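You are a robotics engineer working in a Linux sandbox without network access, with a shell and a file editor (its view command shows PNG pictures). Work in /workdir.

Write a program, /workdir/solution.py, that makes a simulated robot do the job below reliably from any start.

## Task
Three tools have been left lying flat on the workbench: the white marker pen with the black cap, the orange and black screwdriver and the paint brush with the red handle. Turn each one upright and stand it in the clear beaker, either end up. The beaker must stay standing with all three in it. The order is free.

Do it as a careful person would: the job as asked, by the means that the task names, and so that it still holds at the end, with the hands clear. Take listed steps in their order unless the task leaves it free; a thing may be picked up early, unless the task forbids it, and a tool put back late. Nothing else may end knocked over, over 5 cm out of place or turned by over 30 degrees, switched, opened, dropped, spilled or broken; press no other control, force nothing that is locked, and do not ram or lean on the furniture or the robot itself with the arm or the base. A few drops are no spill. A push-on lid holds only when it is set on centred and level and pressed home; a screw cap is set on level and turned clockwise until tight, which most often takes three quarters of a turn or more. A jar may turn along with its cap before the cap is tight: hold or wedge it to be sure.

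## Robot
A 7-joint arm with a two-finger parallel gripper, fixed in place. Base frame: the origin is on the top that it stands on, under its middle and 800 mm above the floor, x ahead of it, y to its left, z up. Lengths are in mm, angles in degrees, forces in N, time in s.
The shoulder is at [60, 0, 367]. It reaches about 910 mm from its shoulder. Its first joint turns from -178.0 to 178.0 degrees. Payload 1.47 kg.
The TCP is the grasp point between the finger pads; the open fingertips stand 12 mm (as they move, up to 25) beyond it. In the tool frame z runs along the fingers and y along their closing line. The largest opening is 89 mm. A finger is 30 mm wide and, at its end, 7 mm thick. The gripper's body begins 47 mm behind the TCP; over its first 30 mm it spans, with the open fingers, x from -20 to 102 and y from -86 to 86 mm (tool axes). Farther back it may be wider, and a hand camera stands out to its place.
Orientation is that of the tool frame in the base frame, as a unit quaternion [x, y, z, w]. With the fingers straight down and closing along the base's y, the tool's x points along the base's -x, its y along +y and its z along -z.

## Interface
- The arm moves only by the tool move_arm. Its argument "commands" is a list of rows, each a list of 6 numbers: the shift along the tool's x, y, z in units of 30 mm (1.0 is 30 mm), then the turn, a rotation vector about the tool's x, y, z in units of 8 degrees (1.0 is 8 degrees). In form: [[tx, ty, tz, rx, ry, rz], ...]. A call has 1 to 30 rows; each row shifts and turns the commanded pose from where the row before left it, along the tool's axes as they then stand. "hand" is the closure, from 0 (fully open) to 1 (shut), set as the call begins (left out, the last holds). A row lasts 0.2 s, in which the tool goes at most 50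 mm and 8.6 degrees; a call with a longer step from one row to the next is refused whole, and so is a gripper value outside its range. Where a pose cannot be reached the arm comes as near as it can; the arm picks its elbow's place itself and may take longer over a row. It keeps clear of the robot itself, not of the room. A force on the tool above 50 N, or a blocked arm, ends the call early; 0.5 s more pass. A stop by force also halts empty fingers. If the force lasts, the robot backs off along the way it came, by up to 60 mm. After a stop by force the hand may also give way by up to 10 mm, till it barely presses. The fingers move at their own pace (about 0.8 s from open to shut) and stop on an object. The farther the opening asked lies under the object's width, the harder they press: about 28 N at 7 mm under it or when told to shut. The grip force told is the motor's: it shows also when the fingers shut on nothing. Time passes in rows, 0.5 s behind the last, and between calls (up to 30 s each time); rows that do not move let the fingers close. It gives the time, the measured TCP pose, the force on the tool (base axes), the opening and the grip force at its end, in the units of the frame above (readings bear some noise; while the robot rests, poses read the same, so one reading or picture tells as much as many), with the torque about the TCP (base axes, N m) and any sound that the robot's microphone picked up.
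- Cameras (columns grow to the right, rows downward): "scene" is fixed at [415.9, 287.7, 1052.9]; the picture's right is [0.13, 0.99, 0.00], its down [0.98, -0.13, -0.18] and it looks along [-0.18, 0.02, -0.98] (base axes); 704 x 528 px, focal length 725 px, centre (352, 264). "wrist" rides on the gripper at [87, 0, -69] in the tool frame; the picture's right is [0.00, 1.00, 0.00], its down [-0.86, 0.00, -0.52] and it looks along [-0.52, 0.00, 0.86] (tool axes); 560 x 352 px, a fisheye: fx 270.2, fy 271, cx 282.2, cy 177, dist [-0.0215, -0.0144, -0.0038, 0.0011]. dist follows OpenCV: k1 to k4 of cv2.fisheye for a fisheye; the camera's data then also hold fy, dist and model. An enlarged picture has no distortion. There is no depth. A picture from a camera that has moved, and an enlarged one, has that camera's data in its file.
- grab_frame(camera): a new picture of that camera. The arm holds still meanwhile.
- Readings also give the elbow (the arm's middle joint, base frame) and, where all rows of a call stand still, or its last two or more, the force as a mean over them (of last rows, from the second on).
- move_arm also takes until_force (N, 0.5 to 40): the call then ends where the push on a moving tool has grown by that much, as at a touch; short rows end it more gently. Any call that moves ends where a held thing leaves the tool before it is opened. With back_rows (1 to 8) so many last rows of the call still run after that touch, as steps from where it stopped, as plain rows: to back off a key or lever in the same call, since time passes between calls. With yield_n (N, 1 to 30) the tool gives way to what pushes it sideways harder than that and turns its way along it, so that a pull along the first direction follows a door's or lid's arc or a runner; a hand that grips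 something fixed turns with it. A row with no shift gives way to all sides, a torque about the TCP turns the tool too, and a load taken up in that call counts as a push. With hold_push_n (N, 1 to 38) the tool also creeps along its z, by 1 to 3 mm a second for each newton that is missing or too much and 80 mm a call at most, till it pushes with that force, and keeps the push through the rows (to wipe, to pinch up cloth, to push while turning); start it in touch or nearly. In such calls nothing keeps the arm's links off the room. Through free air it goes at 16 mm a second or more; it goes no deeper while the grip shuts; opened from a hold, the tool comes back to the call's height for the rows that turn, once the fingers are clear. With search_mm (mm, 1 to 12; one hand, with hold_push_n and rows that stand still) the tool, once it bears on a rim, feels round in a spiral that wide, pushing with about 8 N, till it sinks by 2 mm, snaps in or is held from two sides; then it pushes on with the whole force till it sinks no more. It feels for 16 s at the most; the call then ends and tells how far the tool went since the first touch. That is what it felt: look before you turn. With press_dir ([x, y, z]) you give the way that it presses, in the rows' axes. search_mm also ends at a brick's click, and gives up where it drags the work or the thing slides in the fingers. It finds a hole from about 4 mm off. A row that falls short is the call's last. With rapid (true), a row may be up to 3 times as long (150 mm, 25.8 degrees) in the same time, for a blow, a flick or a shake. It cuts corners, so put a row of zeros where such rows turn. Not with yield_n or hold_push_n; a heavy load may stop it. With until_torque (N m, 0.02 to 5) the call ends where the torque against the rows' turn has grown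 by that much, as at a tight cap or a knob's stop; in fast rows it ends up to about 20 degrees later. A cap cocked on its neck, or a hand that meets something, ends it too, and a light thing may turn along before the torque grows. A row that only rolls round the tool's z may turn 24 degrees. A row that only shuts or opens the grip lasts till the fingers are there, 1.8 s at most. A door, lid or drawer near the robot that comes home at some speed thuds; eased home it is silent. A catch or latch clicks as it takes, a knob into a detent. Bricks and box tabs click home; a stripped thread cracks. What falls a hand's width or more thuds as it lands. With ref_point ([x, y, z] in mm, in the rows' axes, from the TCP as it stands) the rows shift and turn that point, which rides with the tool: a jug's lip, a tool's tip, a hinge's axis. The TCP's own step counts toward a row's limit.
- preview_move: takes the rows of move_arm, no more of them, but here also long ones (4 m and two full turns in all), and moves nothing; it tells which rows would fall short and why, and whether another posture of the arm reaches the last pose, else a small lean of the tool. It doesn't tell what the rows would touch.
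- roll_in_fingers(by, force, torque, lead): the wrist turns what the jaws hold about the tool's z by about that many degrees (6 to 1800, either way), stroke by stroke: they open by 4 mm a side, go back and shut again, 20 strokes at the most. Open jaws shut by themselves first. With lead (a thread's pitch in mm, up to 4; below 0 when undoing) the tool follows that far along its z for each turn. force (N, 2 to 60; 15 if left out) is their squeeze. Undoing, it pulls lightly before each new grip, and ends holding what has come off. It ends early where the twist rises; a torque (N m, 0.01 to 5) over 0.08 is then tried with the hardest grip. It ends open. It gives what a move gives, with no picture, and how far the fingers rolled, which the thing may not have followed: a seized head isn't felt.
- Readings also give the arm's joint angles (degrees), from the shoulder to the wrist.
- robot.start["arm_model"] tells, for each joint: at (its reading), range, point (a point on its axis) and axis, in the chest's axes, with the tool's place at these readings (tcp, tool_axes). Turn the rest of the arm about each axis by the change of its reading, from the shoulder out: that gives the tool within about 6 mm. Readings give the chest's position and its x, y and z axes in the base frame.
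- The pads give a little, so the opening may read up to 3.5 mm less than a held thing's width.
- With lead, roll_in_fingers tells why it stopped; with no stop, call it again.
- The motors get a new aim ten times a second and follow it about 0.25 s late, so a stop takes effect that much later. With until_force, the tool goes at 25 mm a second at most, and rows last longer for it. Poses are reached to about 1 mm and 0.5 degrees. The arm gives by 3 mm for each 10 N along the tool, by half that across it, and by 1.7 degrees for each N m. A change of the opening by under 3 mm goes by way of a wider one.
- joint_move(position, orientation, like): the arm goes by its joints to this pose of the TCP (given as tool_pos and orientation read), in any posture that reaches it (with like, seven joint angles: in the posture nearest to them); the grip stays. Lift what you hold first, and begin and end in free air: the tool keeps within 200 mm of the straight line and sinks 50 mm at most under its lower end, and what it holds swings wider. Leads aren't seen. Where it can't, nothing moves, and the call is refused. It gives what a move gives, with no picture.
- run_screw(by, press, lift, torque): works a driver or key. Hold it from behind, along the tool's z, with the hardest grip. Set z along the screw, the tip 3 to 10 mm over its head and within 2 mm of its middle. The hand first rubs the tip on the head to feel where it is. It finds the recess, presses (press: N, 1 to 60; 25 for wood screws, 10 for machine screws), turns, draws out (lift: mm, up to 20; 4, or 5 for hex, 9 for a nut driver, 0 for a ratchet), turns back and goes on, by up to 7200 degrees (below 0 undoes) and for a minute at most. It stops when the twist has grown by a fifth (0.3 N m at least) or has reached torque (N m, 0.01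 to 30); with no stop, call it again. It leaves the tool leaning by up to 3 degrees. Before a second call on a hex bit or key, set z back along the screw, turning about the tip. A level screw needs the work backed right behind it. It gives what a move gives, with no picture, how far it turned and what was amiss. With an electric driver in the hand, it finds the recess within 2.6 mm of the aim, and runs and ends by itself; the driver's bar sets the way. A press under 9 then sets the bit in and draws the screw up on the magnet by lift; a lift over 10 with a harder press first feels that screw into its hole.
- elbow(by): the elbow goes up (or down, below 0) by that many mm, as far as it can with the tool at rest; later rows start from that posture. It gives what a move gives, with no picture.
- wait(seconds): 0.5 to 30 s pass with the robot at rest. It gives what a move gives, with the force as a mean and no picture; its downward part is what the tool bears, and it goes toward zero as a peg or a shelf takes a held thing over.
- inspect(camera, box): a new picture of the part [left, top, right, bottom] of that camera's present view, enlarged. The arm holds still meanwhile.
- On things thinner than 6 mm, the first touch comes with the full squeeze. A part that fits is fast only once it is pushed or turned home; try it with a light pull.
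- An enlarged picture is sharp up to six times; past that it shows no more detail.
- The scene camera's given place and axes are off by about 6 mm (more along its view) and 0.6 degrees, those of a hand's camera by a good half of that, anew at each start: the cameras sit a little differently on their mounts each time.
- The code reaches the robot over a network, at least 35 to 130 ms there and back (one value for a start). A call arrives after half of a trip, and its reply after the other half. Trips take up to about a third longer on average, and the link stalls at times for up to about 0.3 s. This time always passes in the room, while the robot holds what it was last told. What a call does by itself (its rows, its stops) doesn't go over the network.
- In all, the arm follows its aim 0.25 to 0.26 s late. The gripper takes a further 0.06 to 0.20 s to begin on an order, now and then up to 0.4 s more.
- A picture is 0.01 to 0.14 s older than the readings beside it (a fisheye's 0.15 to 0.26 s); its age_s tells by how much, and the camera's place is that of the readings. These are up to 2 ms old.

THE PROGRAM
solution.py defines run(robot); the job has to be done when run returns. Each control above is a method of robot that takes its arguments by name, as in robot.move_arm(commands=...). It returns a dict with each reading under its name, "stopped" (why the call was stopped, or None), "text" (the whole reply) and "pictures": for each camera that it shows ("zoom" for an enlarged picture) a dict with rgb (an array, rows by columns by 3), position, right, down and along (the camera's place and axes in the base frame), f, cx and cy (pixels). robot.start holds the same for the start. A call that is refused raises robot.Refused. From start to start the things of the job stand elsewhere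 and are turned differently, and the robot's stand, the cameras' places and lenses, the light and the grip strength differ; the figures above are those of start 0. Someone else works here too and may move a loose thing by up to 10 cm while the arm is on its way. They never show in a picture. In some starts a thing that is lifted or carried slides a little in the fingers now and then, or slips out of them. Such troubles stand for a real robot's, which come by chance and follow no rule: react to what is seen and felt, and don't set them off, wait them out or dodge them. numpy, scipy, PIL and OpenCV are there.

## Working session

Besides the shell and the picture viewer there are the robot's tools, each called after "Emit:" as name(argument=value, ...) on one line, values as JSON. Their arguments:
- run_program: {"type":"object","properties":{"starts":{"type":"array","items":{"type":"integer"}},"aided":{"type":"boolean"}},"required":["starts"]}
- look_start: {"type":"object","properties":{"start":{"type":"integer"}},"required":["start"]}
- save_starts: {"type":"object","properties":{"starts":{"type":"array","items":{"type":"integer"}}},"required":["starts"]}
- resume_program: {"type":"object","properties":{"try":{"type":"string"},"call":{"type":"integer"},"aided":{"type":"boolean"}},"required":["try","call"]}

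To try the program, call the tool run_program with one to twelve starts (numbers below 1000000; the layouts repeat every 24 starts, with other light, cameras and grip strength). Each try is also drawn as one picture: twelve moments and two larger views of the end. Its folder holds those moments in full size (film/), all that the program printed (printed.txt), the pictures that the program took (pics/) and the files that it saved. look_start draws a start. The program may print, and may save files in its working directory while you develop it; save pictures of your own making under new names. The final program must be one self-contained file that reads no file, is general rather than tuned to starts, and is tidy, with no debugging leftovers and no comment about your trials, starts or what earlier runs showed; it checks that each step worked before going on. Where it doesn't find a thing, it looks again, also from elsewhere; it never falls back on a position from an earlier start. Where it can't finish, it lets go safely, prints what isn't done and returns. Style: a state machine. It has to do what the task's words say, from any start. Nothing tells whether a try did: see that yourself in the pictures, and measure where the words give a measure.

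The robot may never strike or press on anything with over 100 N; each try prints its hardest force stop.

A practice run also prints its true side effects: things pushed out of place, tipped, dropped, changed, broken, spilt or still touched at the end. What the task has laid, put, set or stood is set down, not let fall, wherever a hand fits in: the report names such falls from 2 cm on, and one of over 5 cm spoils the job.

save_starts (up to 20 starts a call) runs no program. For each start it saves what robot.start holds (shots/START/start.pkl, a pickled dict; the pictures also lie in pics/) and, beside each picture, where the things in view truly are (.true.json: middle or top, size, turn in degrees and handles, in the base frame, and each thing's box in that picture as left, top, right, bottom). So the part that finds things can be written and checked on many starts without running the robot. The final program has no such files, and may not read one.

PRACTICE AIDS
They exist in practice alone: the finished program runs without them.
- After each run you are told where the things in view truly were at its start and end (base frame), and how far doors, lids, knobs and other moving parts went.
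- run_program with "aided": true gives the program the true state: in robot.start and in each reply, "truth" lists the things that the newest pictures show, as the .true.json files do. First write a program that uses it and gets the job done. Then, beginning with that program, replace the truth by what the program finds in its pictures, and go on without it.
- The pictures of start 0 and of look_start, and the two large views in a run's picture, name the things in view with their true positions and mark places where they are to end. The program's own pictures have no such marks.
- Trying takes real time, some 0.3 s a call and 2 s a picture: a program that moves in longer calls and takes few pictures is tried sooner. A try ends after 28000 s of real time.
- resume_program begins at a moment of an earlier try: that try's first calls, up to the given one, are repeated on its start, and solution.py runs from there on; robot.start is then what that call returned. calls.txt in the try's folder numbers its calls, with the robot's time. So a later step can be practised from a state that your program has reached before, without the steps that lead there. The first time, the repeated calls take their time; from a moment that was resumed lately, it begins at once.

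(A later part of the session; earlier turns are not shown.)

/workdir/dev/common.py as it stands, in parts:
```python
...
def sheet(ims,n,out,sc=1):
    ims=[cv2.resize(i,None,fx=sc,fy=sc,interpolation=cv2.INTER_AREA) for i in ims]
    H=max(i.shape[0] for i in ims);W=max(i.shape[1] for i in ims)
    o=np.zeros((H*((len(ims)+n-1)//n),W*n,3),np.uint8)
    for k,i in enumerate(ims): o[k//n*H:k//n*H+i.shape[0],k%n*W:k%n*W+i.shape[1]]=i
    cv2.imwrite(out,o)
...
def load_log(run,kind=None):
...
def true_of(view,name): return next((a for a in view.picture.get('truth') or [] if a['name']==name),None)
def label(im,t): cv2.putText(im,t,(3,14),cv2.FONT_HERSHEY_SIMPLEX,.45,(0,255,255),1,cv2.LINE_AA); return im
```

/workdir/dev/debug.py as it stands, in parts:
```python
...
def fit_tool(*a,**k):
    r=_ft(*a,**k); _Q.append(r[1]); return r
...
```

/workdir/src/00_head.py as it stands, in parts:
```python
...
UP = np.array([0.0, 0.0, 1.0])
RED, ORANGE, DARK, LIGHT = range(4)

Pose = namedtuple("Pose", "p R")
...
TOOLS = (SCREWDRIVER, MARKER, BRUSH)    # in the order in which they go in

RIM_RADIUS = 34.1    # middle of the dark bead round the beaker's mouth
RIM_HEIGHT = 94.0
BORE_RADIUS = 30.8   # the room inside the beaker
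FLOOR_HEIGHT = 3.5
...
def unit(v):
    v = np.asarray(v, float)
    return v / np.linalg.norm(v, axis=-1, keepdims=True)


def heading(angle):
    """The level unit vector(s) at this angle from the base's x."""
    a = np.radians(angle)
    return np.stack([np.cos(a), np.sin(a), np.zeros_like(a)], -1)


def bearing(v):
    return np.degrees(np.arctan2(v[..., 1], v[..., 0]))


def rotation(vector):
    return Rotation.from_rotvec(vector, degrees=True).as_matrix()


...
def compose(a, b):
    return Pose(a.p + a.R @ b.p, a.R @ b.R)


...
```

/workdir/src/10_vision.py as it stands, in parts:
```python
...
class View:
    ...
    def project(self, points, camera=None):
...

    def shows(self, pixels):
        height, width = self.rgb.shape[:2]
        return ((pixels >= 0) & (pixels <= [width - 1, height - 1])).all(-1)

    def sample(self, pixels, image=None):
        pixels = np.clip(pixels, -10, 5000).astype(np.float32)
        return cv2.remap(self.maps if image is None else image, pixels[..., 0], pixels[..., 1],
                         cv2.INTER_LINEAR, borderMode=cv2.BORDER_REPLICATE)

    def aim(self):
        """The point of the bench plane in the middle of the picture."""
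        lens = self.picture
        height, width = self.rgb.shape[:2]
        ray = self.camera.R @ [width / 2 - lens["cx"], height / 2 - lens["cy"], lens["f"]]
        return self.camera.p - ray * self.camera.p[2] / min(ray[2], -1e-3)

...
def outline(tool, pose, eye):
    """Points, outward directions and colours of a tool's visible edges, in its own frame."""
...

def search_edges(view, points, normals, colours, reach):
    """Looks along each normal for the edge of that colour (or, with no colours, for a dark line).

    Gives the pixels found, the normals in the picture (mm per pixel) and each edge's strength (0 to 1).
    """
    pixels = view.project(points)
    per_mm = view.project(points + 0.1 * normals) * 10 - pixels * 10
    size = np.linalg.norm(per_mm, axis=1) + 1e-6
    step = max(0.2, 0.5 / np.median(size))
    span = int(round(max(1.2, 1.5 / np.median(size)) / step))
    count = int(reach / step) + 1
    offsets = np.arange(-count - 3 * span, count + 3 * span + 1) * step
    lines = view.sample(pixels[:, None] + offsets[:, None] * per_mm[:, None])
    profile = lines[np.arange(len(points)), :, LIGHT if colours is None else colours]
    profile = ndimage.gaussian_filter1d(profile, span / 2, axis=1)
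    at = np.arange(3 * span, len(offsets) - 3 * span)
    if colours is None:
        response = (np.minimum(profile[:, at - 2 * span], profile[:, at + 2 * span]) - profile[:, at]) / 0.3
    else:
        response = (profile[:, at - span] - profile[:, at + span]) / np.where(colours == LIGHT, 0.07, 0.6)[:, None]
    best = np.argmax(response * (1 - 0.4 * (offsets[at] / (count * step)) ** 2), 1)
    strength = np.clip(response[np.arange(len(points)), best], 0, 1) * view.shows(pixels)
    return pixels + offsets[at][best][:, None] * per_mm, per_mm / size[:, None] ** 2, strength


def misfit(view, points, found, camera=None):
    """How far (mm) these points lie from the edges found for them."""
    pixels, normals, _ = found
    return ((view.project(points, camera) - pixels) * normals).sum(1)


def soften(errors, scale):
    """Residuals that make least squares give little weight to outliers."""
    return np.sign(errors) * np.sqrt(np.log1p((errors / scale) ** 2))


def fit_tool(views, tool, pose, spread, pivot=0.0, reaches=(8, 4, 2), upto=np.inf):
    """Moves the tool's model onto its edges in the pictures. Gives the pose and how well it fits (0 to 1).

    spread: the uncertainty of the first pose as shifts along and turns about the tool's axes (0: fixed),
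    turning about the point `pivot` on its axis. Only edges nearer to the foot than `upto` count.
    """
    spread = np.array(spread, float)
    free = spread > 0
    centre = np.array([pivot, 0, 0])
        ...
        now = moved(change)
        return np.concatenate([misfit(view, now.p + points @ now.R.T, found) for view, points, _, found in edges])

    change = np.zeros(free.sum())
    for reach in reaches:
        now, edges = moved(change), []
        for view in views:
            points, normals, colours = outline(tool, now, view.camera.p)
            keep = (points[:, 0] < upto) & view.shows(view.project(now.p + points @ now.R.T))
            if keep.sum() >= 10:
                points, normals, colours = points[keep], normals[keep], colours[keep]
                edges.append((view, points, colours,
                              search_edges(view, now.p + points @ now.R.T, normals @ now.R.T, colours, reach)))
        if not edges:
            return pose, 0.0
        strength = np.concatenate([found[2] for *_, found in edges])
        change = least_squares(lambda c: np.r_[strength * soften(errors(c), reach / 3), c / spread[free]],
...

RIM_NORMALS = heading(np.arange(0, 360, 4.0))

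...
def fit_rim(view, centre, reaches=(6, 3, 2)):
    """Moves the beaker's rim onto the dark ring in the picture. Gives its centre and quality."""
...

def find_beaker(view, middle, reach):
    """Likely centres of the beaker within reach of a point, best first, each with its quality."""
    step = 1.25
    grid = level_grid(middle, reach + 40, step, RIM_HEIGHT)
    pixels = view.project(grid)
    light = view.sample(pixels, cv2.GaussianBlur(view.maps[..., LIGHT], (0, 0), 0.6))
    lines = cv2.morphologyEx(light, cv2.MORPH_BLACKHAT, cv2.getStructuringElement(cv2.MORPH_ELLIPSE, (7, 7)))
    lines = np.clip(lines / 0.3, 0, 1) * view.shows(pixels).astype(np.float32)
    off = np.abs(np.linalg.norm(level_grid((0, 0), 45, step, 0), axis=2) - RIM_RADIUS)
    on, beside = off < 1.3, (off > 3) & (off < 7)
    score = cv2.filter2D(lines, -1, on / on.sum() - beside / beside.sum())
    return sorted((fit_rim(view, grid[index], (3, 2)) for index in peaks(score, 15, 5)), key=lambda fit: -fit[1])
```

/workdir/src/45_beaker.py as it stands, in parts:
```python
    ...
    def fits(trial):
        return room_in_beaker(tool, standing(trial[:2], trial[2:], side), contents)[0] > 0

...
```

View /workdir/dev/t.png

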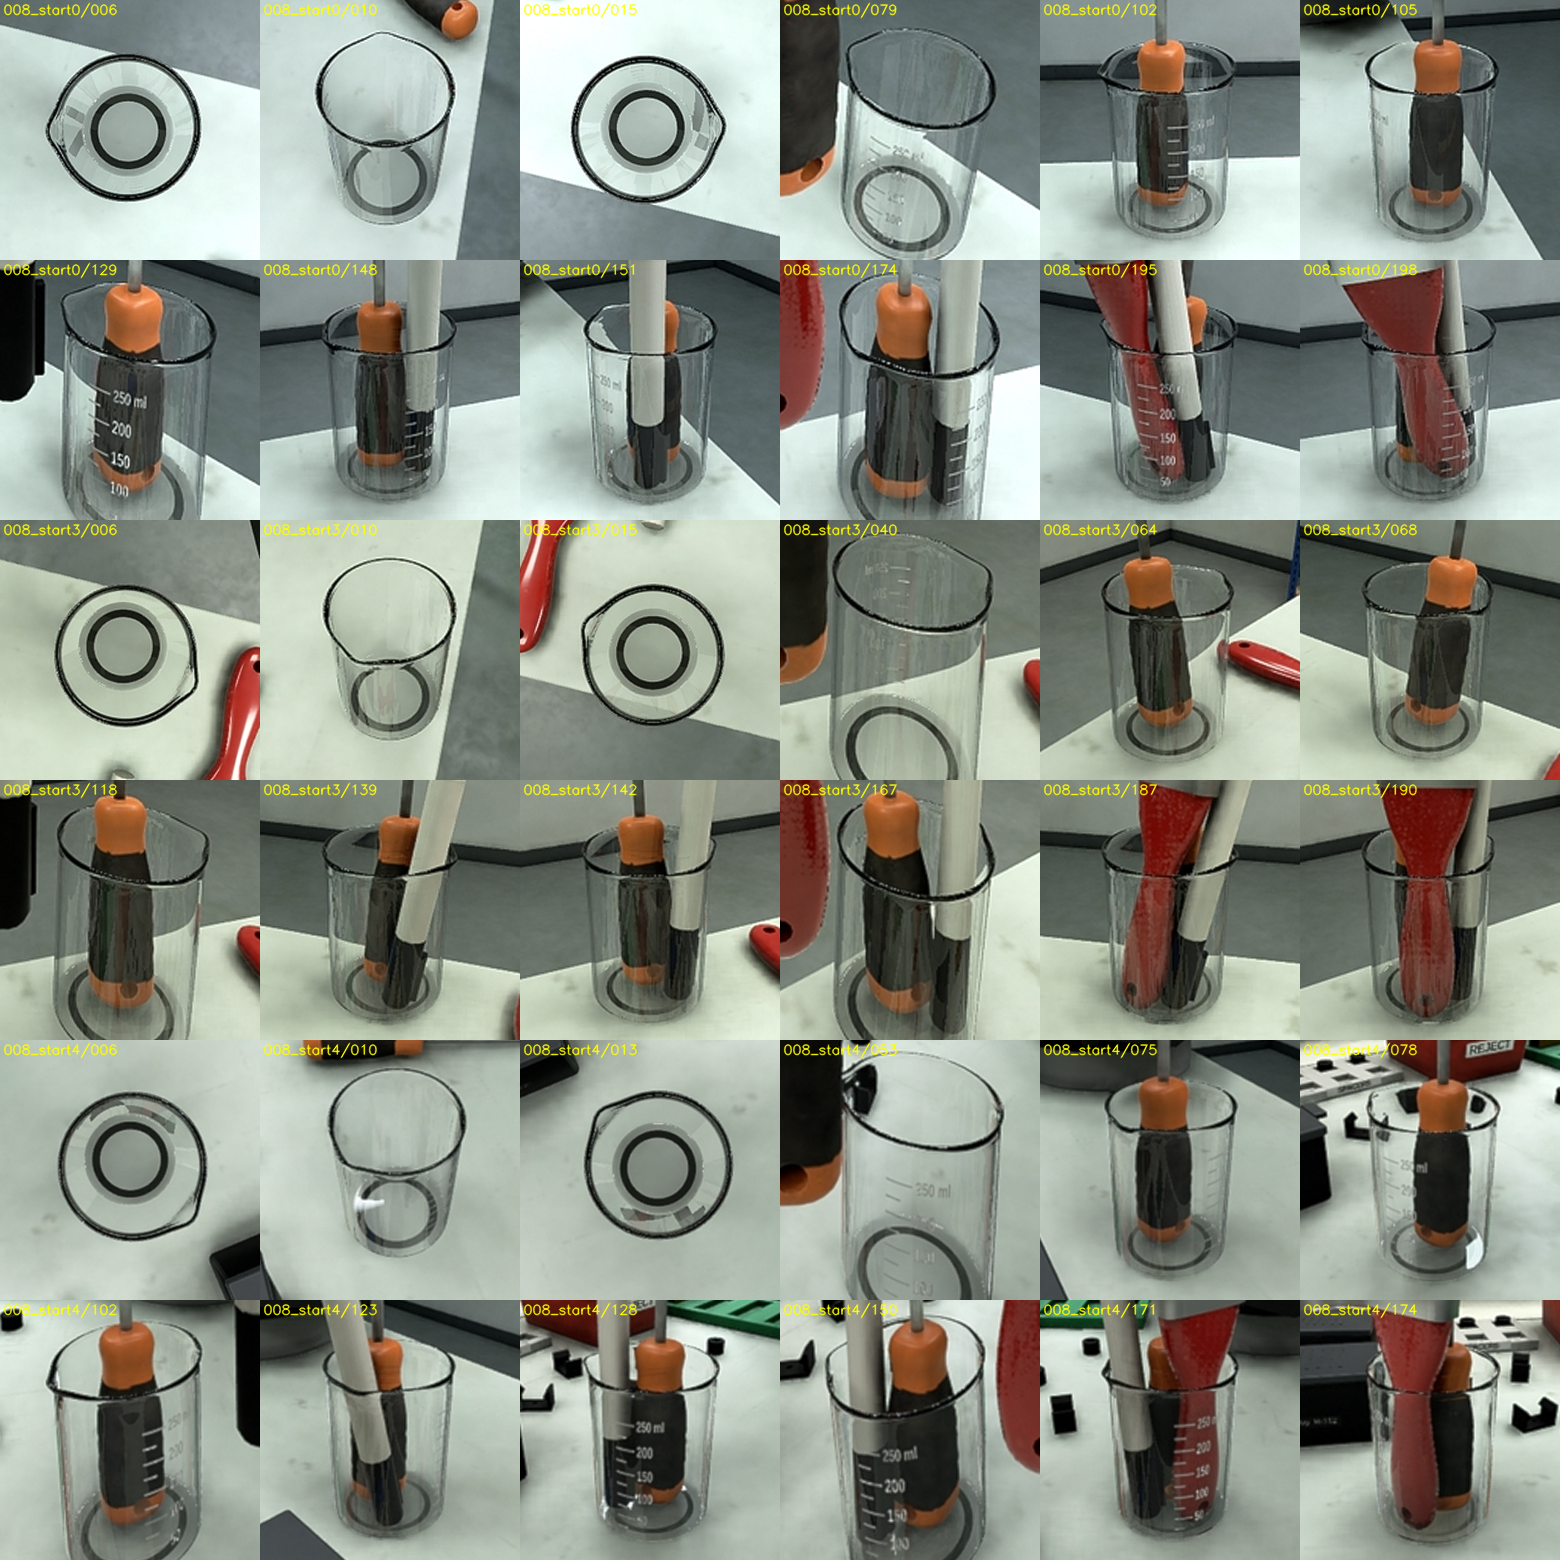

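```bash
cd /workdir; python - <<'E'
p='src/00_head.py'; s=open(p).read()
s=s.replace("RED, ORANGE, DARK, LIGHT = range(4)","RED, ORANGE, DARK, LIGHT, LINE = range(5)    # what marks an edge; LINE is a thin dark line")
s=s.replace('''BORE_RADIUS =''','''RING_RADIUS = 24.3   # middle of the dark ring in its floor
RING_HEIGHT = 2.0
BORE_RADIUS =''')
open(p,'w').write(s)
p='src/10_vision.py'; s=open(p).read()
a=s.index('    def shows('); b=s.index('    def sample(')
s=s[:a]+'''    def shows(self, pixels):
        height, width = self.rgb.shape[:2]
        return ((pixels >= 0) & (pixels <= [width - 1, height - 1])).all(-1)

    def sees(self, points, blockers=()):
        """Which points are in the picture and not behind one of these sets of spheres."""
        seen = self.shows(self.project(points))
        distance = np.linalg.norm(points - self.camera.p, axis=1, keepdims=True)
        for centres, radii in blockers:
            offsets = centres - self.camera.p
            depth = (points - self.camera.p) @ offsets.T / distance
            seen &= ~(((offsets ** 2).sum(1) - depth ** 2 < radii ** 2) & (depth > 0) & (depth < distance)).any(1)
        return seen

'''+s[b:]
a=s.index('def search_edges'); b=s.index('def misfit')
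s=s[:a]+'''def contrast(inner, middle, outer, colours):
    """How well samples across an edge fit its kind; 1 is a clear edge."""
    step = np.where(colours == LIGHT, np.abs(inner - outer) / 0.12, (inner - outer) / 0.6)
    return np.where(colours == LINE, (np.minimum(inner, outer) - middle) / 0.25, step)


def search_edges(view, points, normals, colours, reach):
    """Looks along each normal for its edge.

    Gives the pixels found, the normals in the picture (mm per pixel) and each edge's strength (0 to 1).
    """
    pixels = view.project(points)
    per_mm = view.project(points + 0.1 * normals) * 10 - pixels * 10
    size = np.linalg.norm(per_mm, axis=1) + 1e-6
    step = max(0.15, 0.4 / np.median(size))
    span = int(round(max(1.2, 1.5 / np.median(size)) / step))
    count = int(reach / step) + 1
    offsets = np.arange(-count - 3 * span, count + 3 * span + 1) * step
    lines = view.sample(pixels[:, None] + offsets[:, None] * per_mm[:, None])
    profile = lines[np.arange(len(points)), :, np.minimum(colours, LIGHT)]
    profile = ndimage.gaussian_filter1d(profile, span * (0.7 if colours[0] == LINE else 0.5), axis=1)
    at = np.arange(3 * span, len(offsets) - 3 * span)
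    apart = int(2.6 * span) if colours[0] == LINE else span
    response = contrast(profile[:, at - apart], profile[:, at], profile[:, at + apart], colours[:, None])
    best = np.argmax(response * (1 - 0.3 * (offsets[at] / (count * step)) ** 2), 1)
    strength = np.clip(response[np.arange(len(points)), best], 0, 1)
    return pixels + offsets[at][best][:, None] * per_mm, per_mm / size[:, None] ** 2, strength


'''+s[b:]
a=s.index('RIM_NORMALS'); b=s.index('def find_beaker')
s=s[:a]+'''def beaker_edges(view, centre, reach, blockers=()):
    """The visible points of the beaker's rim and floor ring, about its centre, and the lines found near them."""
    angles = np.r_[np.arange(0, 360, 4.0), np.arange(0, 360, 6.0)]
    on_rim = (np.arange(len(angles)) < 90)[:, None]
    points = np.where(on_rim, RIM_RADIUS * heading(angles) + RIM_HEIGHT * UP,
                      RING_RADIUS * heading(angles) + RING_HEIGHT * UP)
    seen = view.sees(centre + points, blockers)
    if seen.sum() < 30:
        return None
    points = points[seen]
    normals = unit(np.cross(heading(angles[seen] + 90), centre + points - view.camera.p))
    return points, search_edges(view, centre + points, normals, np.full(len(points), LINE), reach)


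def fit_beaker(views, centre, reaches=(6, 3, 2), blockers=()):
    """Moves the beaker's model onto its dark rings in the pictures. Gives its centre and how well it fits."""
    def errors(place):
        return np.concatenate([misfit(view, np.r_[place, 0] + points, found) for view, (points, found) in edges])

    for reach in reaches:
        edges = [(view, seen) for view in views if (seen := beaker_edges(view, centre, reach, blockers))]
        if not edges:
            return centre, 0.0
        strength = np.concatenate([found[2] for _, (_, found) in edges])
        centre = np.r_[least_squares(lambda c: strength * soften(errors(c), reach / 3), centre[:2], max_nfev=12).x, 0]
    return centre, float(np.mean(strength * (np.abs(errors(centre[:2])) < 1.5)))


'''+s[b:]
s=s.replace("fit_rim(view, grid[index], (3, 2))","fit_beaker([view], grid[index] * [1, 1, 0], (3, 2), blockers)").replace("def find_beaker(view, middle, reach):","def find_beaker(view, middle, reach, blockers=()):")
s=s.replace("reaches=(8, 4, 2), upto=np.inf):","reaches=(8, 4, 2), upto=np.inf, blockers=()):")
s=s.replace("view.shows(view.project(now.p + points @ now.R.T))","view.sees(now.p + points @ now.R.T, blockers)")
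open(p,'w').write(s)
E
cat > dev/t_bundle.py <<'E'
exec(open('/workdir/dev/common.py').read())
runs=sys.argv[1:]
G=[]  # (run index, group index, view, blockers)
B=[];TB=[]
for r,run in enumerate(runs):
    last=None
    for e in load_log(run,'beaker'):
        v=e['views'][0]; t=true_of(v,'lab beaker')
        if t is None or 'zoom' not in v.file: continue
        key=(tuple(t['centre']),t['yaw'])
        if key!=last: B.append(np.array(t['centre'][:2],float)); TB.append((r,t['centre'][:2],t['yaw'])); last=key
        G.append((r,len(B)-1,v,t['yaw']))
n=len(runs); x=np.r_[RIM_RADIUS,RIM_HEIGHT,RING_RADIUS,RING_HEIGHT,np.zeros(6*n),np.ravel(B)]
def cam(x,r,v): c=x[4+6*r:10+6*r]; return compose(v.nominal,Pose(c[:3],rotation(c[3:])))
for it,reach in enumerate((7,4,2,2,2)):
    RIM_RADIUS,RIM_HEIGHT,RING_RADIUS,RING_HEIGHT=x[:4]; E=[]
    for r,g,v,yaw in G:
        v.camera=cam(x,r,v); c=np.r_[x[4+6*n+2*g:][:2],0]; P,f=beaker_edges(v,c,reach); E.append((P[:,2]>50,unit(P*[1,1,0]),f))
    def res(x,raw=False):
        o=[]
        for (r,g,v,yaw),(rim,d,f) in zip(G,E):
            P=np.r_[x[4+6*n+2*g:][:2],0]+np.where(rim[:,None],x[0]*d+x[1]*UP,x[2]*d+x[3]*UP)
            m=misfit(v,P,f,cam(x,r,v)); o.append(m if raw else f[2]**2*soften(m,reach/4))
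        return o if raw else np.r_[np.concatenate(o),(x[4:4+6*n].reshape(n,6)/[3,3,3,.25,.25,.25]).ravel()]
    x=least_squares(res,x,max_nfev=8).x
    print(x[:4])
print(x[4:4+6*n].reshape(n,6))
for g,(r,c,yaw) in enumerate(TB): print(r,yaw,x[4+6*n+2*g:][:2]-c)
pickle.dump({run:x[4+6*r:10+6*r] for r,run in enumerate(runs)},open('dev/corr.pkl','wb'))
M=res(x,True)
A=np.concatenate([(bearing(d[rim])-yaw)%360 for (r,g,v,yaw),(rim,d,f) in zip(G,E) if v.camera.R[2,2]<-.95]); R=np.concatenate([m[rim] for (r,g,v,yaw),(rim,d,f),m in zip(G,E,M) if v.camera.R[2,2]<-.95])
print([round(float(np.median(R[(A>=a)&(A<a+15)])),1) for a in range(0,360,15)])
for (r,g,v,yaw),(rim,d,f),m in zip(G,E,M):
    s=f[2]>.7; print(v.file[5:15],v.file[-13:-9],'%.2f'%v.camera.R[2,2],'rim %.2f %.2f n%d'%(np.median(m[rim&s]),np.median(abs(m[rim&s])),(rim&s).sum()),'ring %.2f %.2f n%d'%(np.median(m[~rim&s]),np.median(abs(m[~rim&s])),(~rim&s).sum()))
E
python dev/t_bundle.py runs/008_start0 runs/008_start3 runs/008_start4 runs/008_start8 2>&1 | head -60
```

```text
[33.93 93.81 24.43  0.52]
[34.06 93.58 24.57  0.43]
[34.   93.42 24.58  0.49]
[33.99 93.4  24.58  0.47]
[33.99 93.39 24.59  0.48]
[[ 0.03 -0.83 -0.7  -0.14 -0.4  -0.01]
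 [-1.5   1.48 -9.15 -0.12  0.28 -0.06]
 [ 2.75 -3.07  0.05 -0.08  0.06  0.11]
 [ 0.49  0.65 -1.44 -0.24  0.23 -0.08]]
0 62.0 [0.25 0.26]
0 62.0 [-0.89  1.  ]
0 62.0 [-0.31  0.63]
0 62.0 [-0.46  0.05]
1 -146.0 [-1.87 -1.48]
1 -144.0 [-1.16 -1.51]
2 74.0 [0.09 2.24]
2 72.0 [-0.27  1.92]
2 72.0 [-0.13  2.62]
3 36.0 [-0.44  0.67]
3 37.0 [0.66 1.11]
3 37.0 [0.76 1.58]
[0.0, -0.0, -0.2, -0.2, -0.2, -0.2, -0.5, -0.5, -0.5, -0.4, -0.2, 2.0, 1.9, -0.5, -0.5, -0.5, -0.2, -0.2, -0.2, -0.2, -0.2, -0.1, -0.1, -0.2]
008_start0 /006 -1.00 rim -0.23 0.23 n89 ring 0.00 0.00 n60
008_start0 /010 -0.75 rim 0.33 0.34 n80 ring 0.32 0.33 n59
008_start0 /015 -1.00 rim -0.25 0.45 n90 ring 0.00 0.13 n60
008_start0 /079 -0.41 rim 0.34 0.36 n57 ring -0.01 0.01 n60
008_start0 /102 -0.48 rim 0.36 0.71 n32 ring -0.00 0.33 n39
008_start0 /105 -0.48 rim 0.35 0.36 n44 ring -0.00 0.01 n39
008_start0 /129 -0.16 rim 0.02 0.32 n52 ring 0.02 0.02 n35
008_start0 /148 -0.48 rim 0.34 0.38 n39 ring 0.36 0.36 n14
008_start0 /151 -0.48 rim 0.34 0.36 n46 ring 0.01 0.01 n21
008_start0 /174 -0.19 rim -0.01 0.30 n56 ring 0.29 0.29 n26
008_start0 /195 -0.48 rim 0.30 0.36 n26 ring 1.05 1.05 n8
008_start0 /198 -0.48 rim 0.18 0.38 n28 ring 1.37 1.37 n9
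008_start3 /006 -1.00 rim -0.24 0.25 n88 ring 0.01 0.24 n60
008_start3 /010 -0.75 rim 0.36 0.68 n89 ring 0.35 0.69 n59
008_start3 /015 -1.00 rim 0.01 0.25 n90 ring 0.00 0.01 n60
008_start3 /040 -0.14 rim 0.01 0.29 n57 ring -0.30 0.30 n50
008_start3 /064 -0.48 rim 0.01 0.36 n46 ring -0.35 0.35 n45
008_start3 /068 -0.49 rim 0.02 0.37 n37 ring 0.01 0.36 n38
008_start3 /118 -0.18 rim 0.30 0.30 n45 ring -0.01 0.30 n45
008_start3 /139 -0.48 rim 0.36 0.37 n30 ring 0.00 0.36 n19
008_start3 /142 -0.48 rim 0.36 0.37 n29 ring -0.36 0.36 n21
008_start3 /167 -0.20 rim 0.31 0.31 n48 ring 0.01 0.01 n29
008_start3 /187 -0.48 rim 0.36 0.37 n26 ring 1.43 1.43 n9
008_start3 /190 -0.49 rim 0.36 0.36 n38 ring 0.36 0.36 n14
008_start4 /006 -1.00 rim -0.24 0.45 n87 ring -0.00 0.23 n60
008_start4 /010 -0.75 rim 0.33 0.35 n63 ring 0.33 0.34 n52
008_start4 /013 -1.00 rim -0.22 0.23 n88 ring 0.02 0.02 n60
008_start4 /053 -0.13 rim -0.00 0.29 n46 ring -0.29 0.29 n45
008_start4 /075 -0.49 rim 0.01 0.36 n45 ring -0.01 0.35 n40
008_start4 /078 -0.48 rim 0.01 0.36 n45 ring -0.35 0.35 n29
008_start4 /102 -0.17 rim 0.02 0.59 n60 ring 0.01 0.28 n44
008_start4 /123 -0.48 rim -0.01 0.36 n45 ring 0.01 0.34 n23
008_start4 /128 -0.48 rim 0.01 0.34 n32 ring -0.34 0.34 n33
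008_start4 /150 -0.21 rim 0.30 0.30 n51 ring 0.61 0.61 n28
008_start4 /171 -0.48 rim 0.33 0.33 n28 ring -0.37 0.74 n7
008_start4 /174 -0.48 rim 0.34 0.34 n27 ring 1.54 1.54 n2
008_start8 /006 -1.00 rim -0.23 0.24 n88 ring 0.23 0.23 n60
008_start8 /010 -0.75 rim 0.33 0.34 n67 ring 0.33 0.34 n56
```

```bash
cd /workdir; python - <<'E'
p='src/10_vision.py'; s=open(p).read()
old=s[s.index("    best = np.argmax(response * (1 - 0.3"):s.index("def misfit")]
new='''    best = np.argmax((response * (1 - 0.3 * (offsets[at] / (count * step)) ** 2))[:, 1:-1], 1) + 1
    before, peak, after = (response[np.arange(len(points)), best + by] for by in (-1, 0, 1))
    between = np.clip((after - before) / np.maximum(4 * peak - 2 * before - 2 * after, 1e-6), -1, 1)
    distance = offsets[at][best] + between * step
    return pixels + distance[:, None] * per_mm, per_mm / size[:, None] ** 2, np.clip(peak, 0, 1)


'''
s=s.replace(old,new); open(p,'w').write(s)
E
sed -i 's/(7,4,2,2,2)/(7,4,3,2,2,2,2)/; s#\[3,3,3,.25,.25,.25\]#[3,3,5,.25,.25,.25]#; s/\[:2\]-c)/[:2]-c-2*heading(float(yaw))[:2])/; s/max_nfev=8/max_nfev=15/' dev/t_bundle.py
python dev/t_bundle.py runs/008_start0 runs/008_start3 runs/008_start4 runs/008_start8 2>&1 | head -38
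```

```text
[33.93 93.81 24.42  0.51]
[34.07 93.58 24.57  0.43]
[34.03 93.48 24.58  0.45]
[33.97 93.36 24.58  0.5 ]
[33.97 93.36 24.58  0.5 ]
[33.97 93.36 24.58  0.51]
[33.97 93.36 24.58  0.51]
[[ 0.1  -0.83 -0.61 -0.14 -0.42 -0.01]
 [-1.42  1.5  -9.2  -0.13  0.27 -0.07]
 [ 2.72 -3.07  0.06 -0.08  0.07  0.11]
 [ 0.46  0.57 -1.48 -0.26  0.24 -0.09]]
0 62.0 [-0.71 -1.52]
0 62.0 [-1.86 -0.77]
0 62.0 [-1.28 -1.17]
0 62.0 [-1.29 -1.74]
1 -146.0 [-0.23 -0.39]
1 -144.0 [ 0.45 -0.36]
2 74.0 [-0.46  0.33]
2 72.0 [-0.92  0.04]
2 72.0 [-0.68  0.81]
3 36.0 [-2.04 -0.51]
3 37.0 [-0.92 -0.06]
3 37.0 [-0.72  0.46]
[-0.0, -0.1, -0.2, -0.2, -0.1, -0.3, -0.4, -0.4, -0.5, -0.4, -0.2, 1.7, 1.9, -0.4, -0.5, -0.5, -0.3, -0.2, -0.2, -0.1, -0.2, -0.1, -0.1, -0.1]
008_start0 /006 -1.00 rim -0.29 0.33 n89 ring 0.02 0.03 n60
008_start0 /010 -0.75 rim 0.39 0.50 n79 ring 0.27 0.34 n58
008_start0 /015 -1.00 rim -0.35 0.41 n90 ring 0.02 0.15 n60
008_start0 /079 -0.41 rim 0.19 0.33 n55 ring -0.06 0.11 n60
008_start0 /102 -0.48 rim 0.46 0.61 n29 ring -0.10 0.21 n39
008_start0 /105 -0.48 rim 0.29 0.43 n44 ring -0.10 0.18 n39
008_start0 /129 -0.16 rim 0.15 0.49 n52 ring 0.11 0.16 n34
008_start0 /148 -0.48 rim 0.42 0.59 n37 ring 0.35 0.35 n14
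008_start0 /151 -0.48 rim 0.39 0.47 n47 ring 0.08 0.15 n21
008_start0 /174 -0.19 rim 0.02 0.42 n54 ring 0.26 0.26 n26
008_start0 /195 -0.48 rim 0.17 0.50 n25 ring 1.33 1.33 n7
008_start0 /198 -0.48 rim 0.15 0.42 n27 ring 1.75 1.75 n9
008_start3 /006 -1.00 rim -0.17 0.30 n88 ring 0.02 0.23 n60
008_start3 /010 -0.75 rim 0.51 0.63 n88 ring 0.49 0.97 n59
```

```bash
cd /workdir; sed -i 's/^RIM_RADIUS = 34.1/RIM_RADIUS = 33.8/; s/^RIM_HEIGHT = 94.0/RIM_HEIGHT = 93.5/; s/^RING_RADIUS = 24.3/RING_RADIUS = 24.6/; s/^RING_HEIGHT = 2.0/RING_HEIGHT = 0.5/' src/00_head.py
cat > dev/t_prof.py <<'E'
exec(open('/workdir/dev/common.py').read())
C=pickle.load(open('dev/corr.pkl','rb')); tool=TOOLS[int(sys.argv[1])]
ims=[];rows=[]
for run,c in C.items():
    L=[e for e in load_log(run,'lying') if e['tool']==tool.name and 'zoom' in e['views'][0].file and e['result']]
    for a,b in zip(L,L[1:]):
        if b['views'][0].picture['n']-a['views'][0].picture['n']>5: continue
        vs=[a['views'][0],b['views'][0]]
        for v in vs: v.camera=compose(v.nominal,Pose(c[:3],rotation(c[3:])))
        p=Pose(*a['result']); p=Pose(np.r_[p.p[:2],tool.rest],p.R)
        pose,q=fit_tool(vs[:1],tool,p,(15,15,0,0,0,10),tool.length/2,(6,3,2,2))
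        for k,v in enumerate(vs):
            if k: pose,q=fit_tool(vs[1:],tool,pose,(0,3,0,0,0,2),tool.length/2,(4,2,2),110)
            P,N,Cc=outline(tool,pose,v.camera.p); W=pose.p+P@pose.R.T; f=search_edges(v,W,N@pose.R.T,Cc,3); m=misfit(v,W,f); ok=v.sees(W)&(f[2]>.6)
            rows+= [(k,*pp,nn[0],cc,mm) for pp,nn,cc,mm in zip(P[ok],N[ok],Cc[ok],m[ok])]
            S,Y=np.meshgrid(np.arange(-12,tool.length+8,1/3.),np.arange(-30,30,1/3.))
            im=v.sample(v.project(pose.p+S[...,None]*pose.R[:,0]+Y[...,None]*pose.R[:,1]),v.rgb)[:,:,::-1].astype(np.uint8).copy()
            e=pose.R.T@(v.camera.p-pose.p); Q=e+(P-e)*(e[2]/(e[2]-P[:,2]))[:,None]
            for x,y,_ in Q: cv2.circle(im,(int((x+12)*24),int((y+30)*24)),6,(0,255,0),-1,cv2.LINE_AA,3)
            ims.append(label(im,v.file[5:15]+v.file[-13:-9]+' q%.2f'%q))
R=np.array(rows)
for k in (0,1):
    r=R[R[:,0]==k]; side=abs(r[:,4])<.9
    print('view',k,'sides (model - real):',[(int(s),round(float(np.median(r[side&(abs(r[:,1]-s)<3),6])),2)) for s in np.arange(6,tool.length,6) if (side&(abs(r[:,1]-s)<3)).sum()>3])
    for col in range(4):
        for sg in (-1,1):
            z=r[(r[:,4]*sg>.99)&(r[:,5]==col)]
            for lo,hi in ((-1,11),(11,60),(60,92),(92,150),(150,200),(200,230)):
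                y=z[(z[:,1]>=lo)&(z[:,1]<hi)]
                if len(y): print('   end colour',col,'dir',sg,'s',y[:,1].mean().round(1),'mid %.2f'%np.median(y[abs(y[:,2])<=np.median(abs(y[:,2])),6]),'outer %.2f'%np.median(y[abs(y[:,2])>=np.median(abs(y[:,2])),6]),'sd %.2f'%y[:,6].std(),len(y))
sheet(ims[:10],2,'dev/t.png')
E
python dev/t_prof.py 0
```

```text
view 0 sides (model - real): [(12, -0.53), (18, 0.13), (24, 0.1), (30, -0.09), (36, 0.18), (42, 0.0), (48, 0.22), (54, 0.18), (60, -0.23), (66, -0.41), (72, -0.44), (78, -0.36), (84, 0.15), (90, 0.08), (96, -0.32), (102, -0.23), (192, 0.08), (198, 0.15)]
   end colour 1 dir -1 s 2.2 mid 0.35 outer -0.21 sd 0.36 42
   end colour 1 dir -1 s 80.0 mid 0.01 outer -0.20 sd 0.48 42
   end colour 1 dir 1 s 16.0 mid -3.04 outer -3.24 sd 2.42 34
   end colour 1 dir 1 s 104.5 mid 0.49 outer 0.30 sd 0.42 42
   end colour 2 dir -1 s 16.0 mid -1.92 outer 3.23 sd 2.68 34
   end colour 2 dir -1 s 190.0 mid -1.26 outer -1.26 sd 0.51 17
   end colour 2 dir 1 s 80.0 mid -0.49 outer -0.09 sd 0.33 42
   end colour 2 dir 1 s 201.7 mid 0.17 outer -1.05 sd 1.04 18
view 1 sides (model - real): [(12, -1.25), (18, -0.14), (24, 0.05), (30, -0.09), (36, 0.15), (42, 0.03), (48, 0.14), (54, 0.35), (60, -0.05), (66, -0.17), (72, -0.21), (78, -0.18), (84, 0.38), (90, 0.27), (96, -0.17), (102, -0.22), (192, 0.14)]
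   end colour 1 dir -1 s 4.3 mid -1.80 outer -2.39 sd 0.59 35
   end colour 1 dir -1 s 80.0 mid 0.69 outer 0.31 sd 0.71 35
   end colour 1 dir 1 s 16.0 mid -2.49 outer -2.21 sd 1.67 33
   end colour 1 dir 1 s 104.5 mid 1.32 outer 0.76 sd 0.49 35
   end colour 2 dir -1 s 16.0 mid 2.02 outer 2.18 sd 2.28 31
   end colour 2 dir -1 s 190.0 mid -3.05 outer -3.13 sd 0.12 7
   end colour 2 dir 1 s 80.0 mid -0.80 outer -0.28 sd 0.73 35
```

View /workdir/dev/t.png

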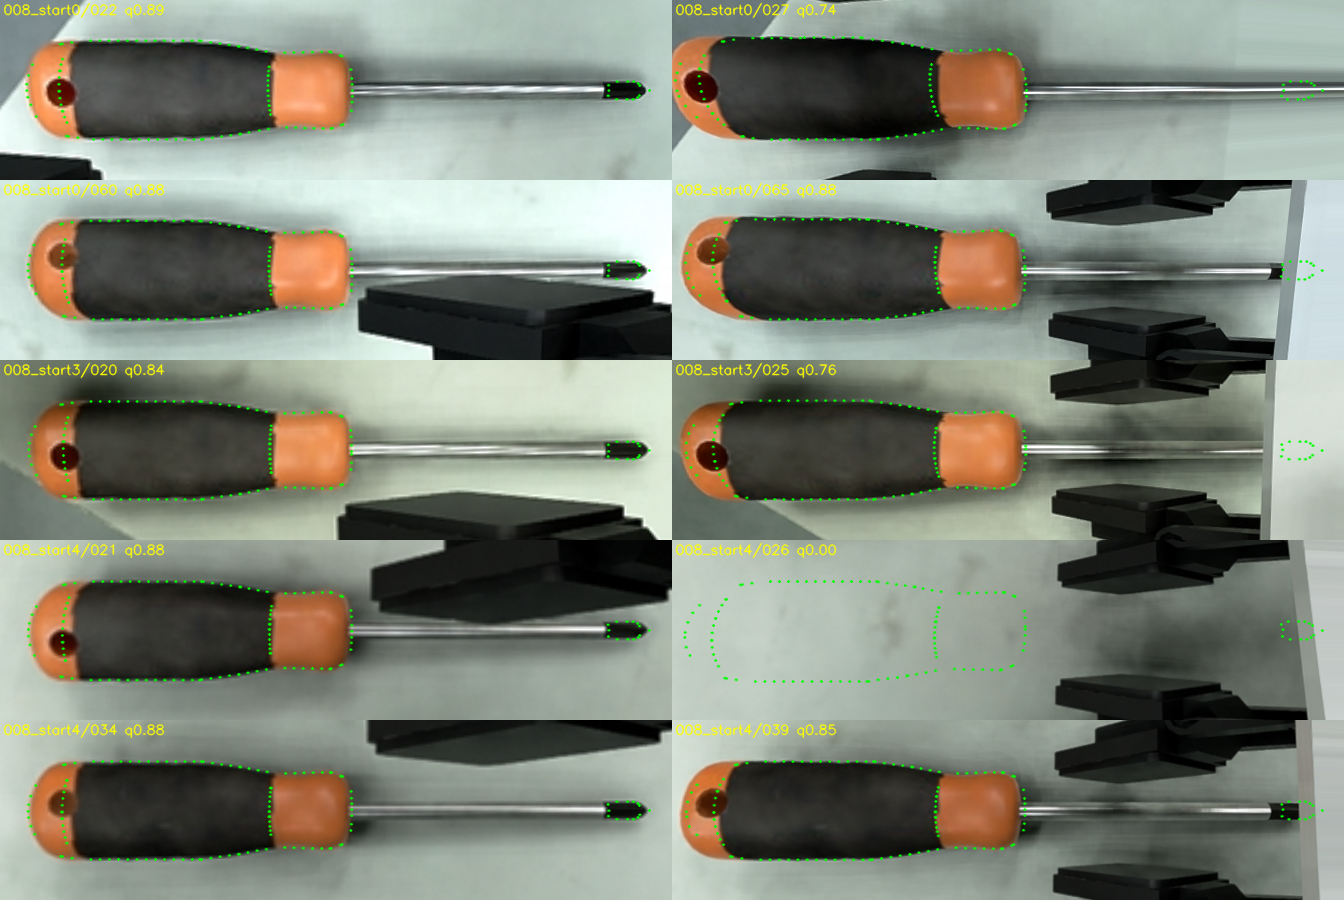

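```bash
cd /workdir; ls; ls src dev runs; wc -l src/*.py
```

```text
dev
pics
runs
shots
solution.py
src
start0
dev:
a1.py
a2.py
a3.py
a4.py
a5.py
base.py
common.py
corr.pkl
debug.py
e1.py
e2.py
e3.py
e4.py
kin.py
m1.png
m2.png
m3.png
mk.sh
mont.py
plan.py
t.png
t2.png
t_bundle.py
t_find.py
t_map.py
t_plan.py
t_plan2.py
t_prof.py
t_rim.py
t_side.py
tile.py
truth.py

runs:
003_start0
004_start0
005_start1
006_start1
007_start1
008_start0
008_start3
008_start4
008_start8

src:
00_head.py
10_vision.py
15_eyes.py
20_bench.py
30_arm.py
40_plans.py
45_beaker.py
50_job.py
  121 src/00_head.py
  271 src/10_vision.py
   79 src/15_eyes.py
   59 src/20_bench.py
  233 src/30_arm.py
  123 src/40_plans.py
   94 src/45_beaker.py
  365 src/50_job.py
 1345 total
```

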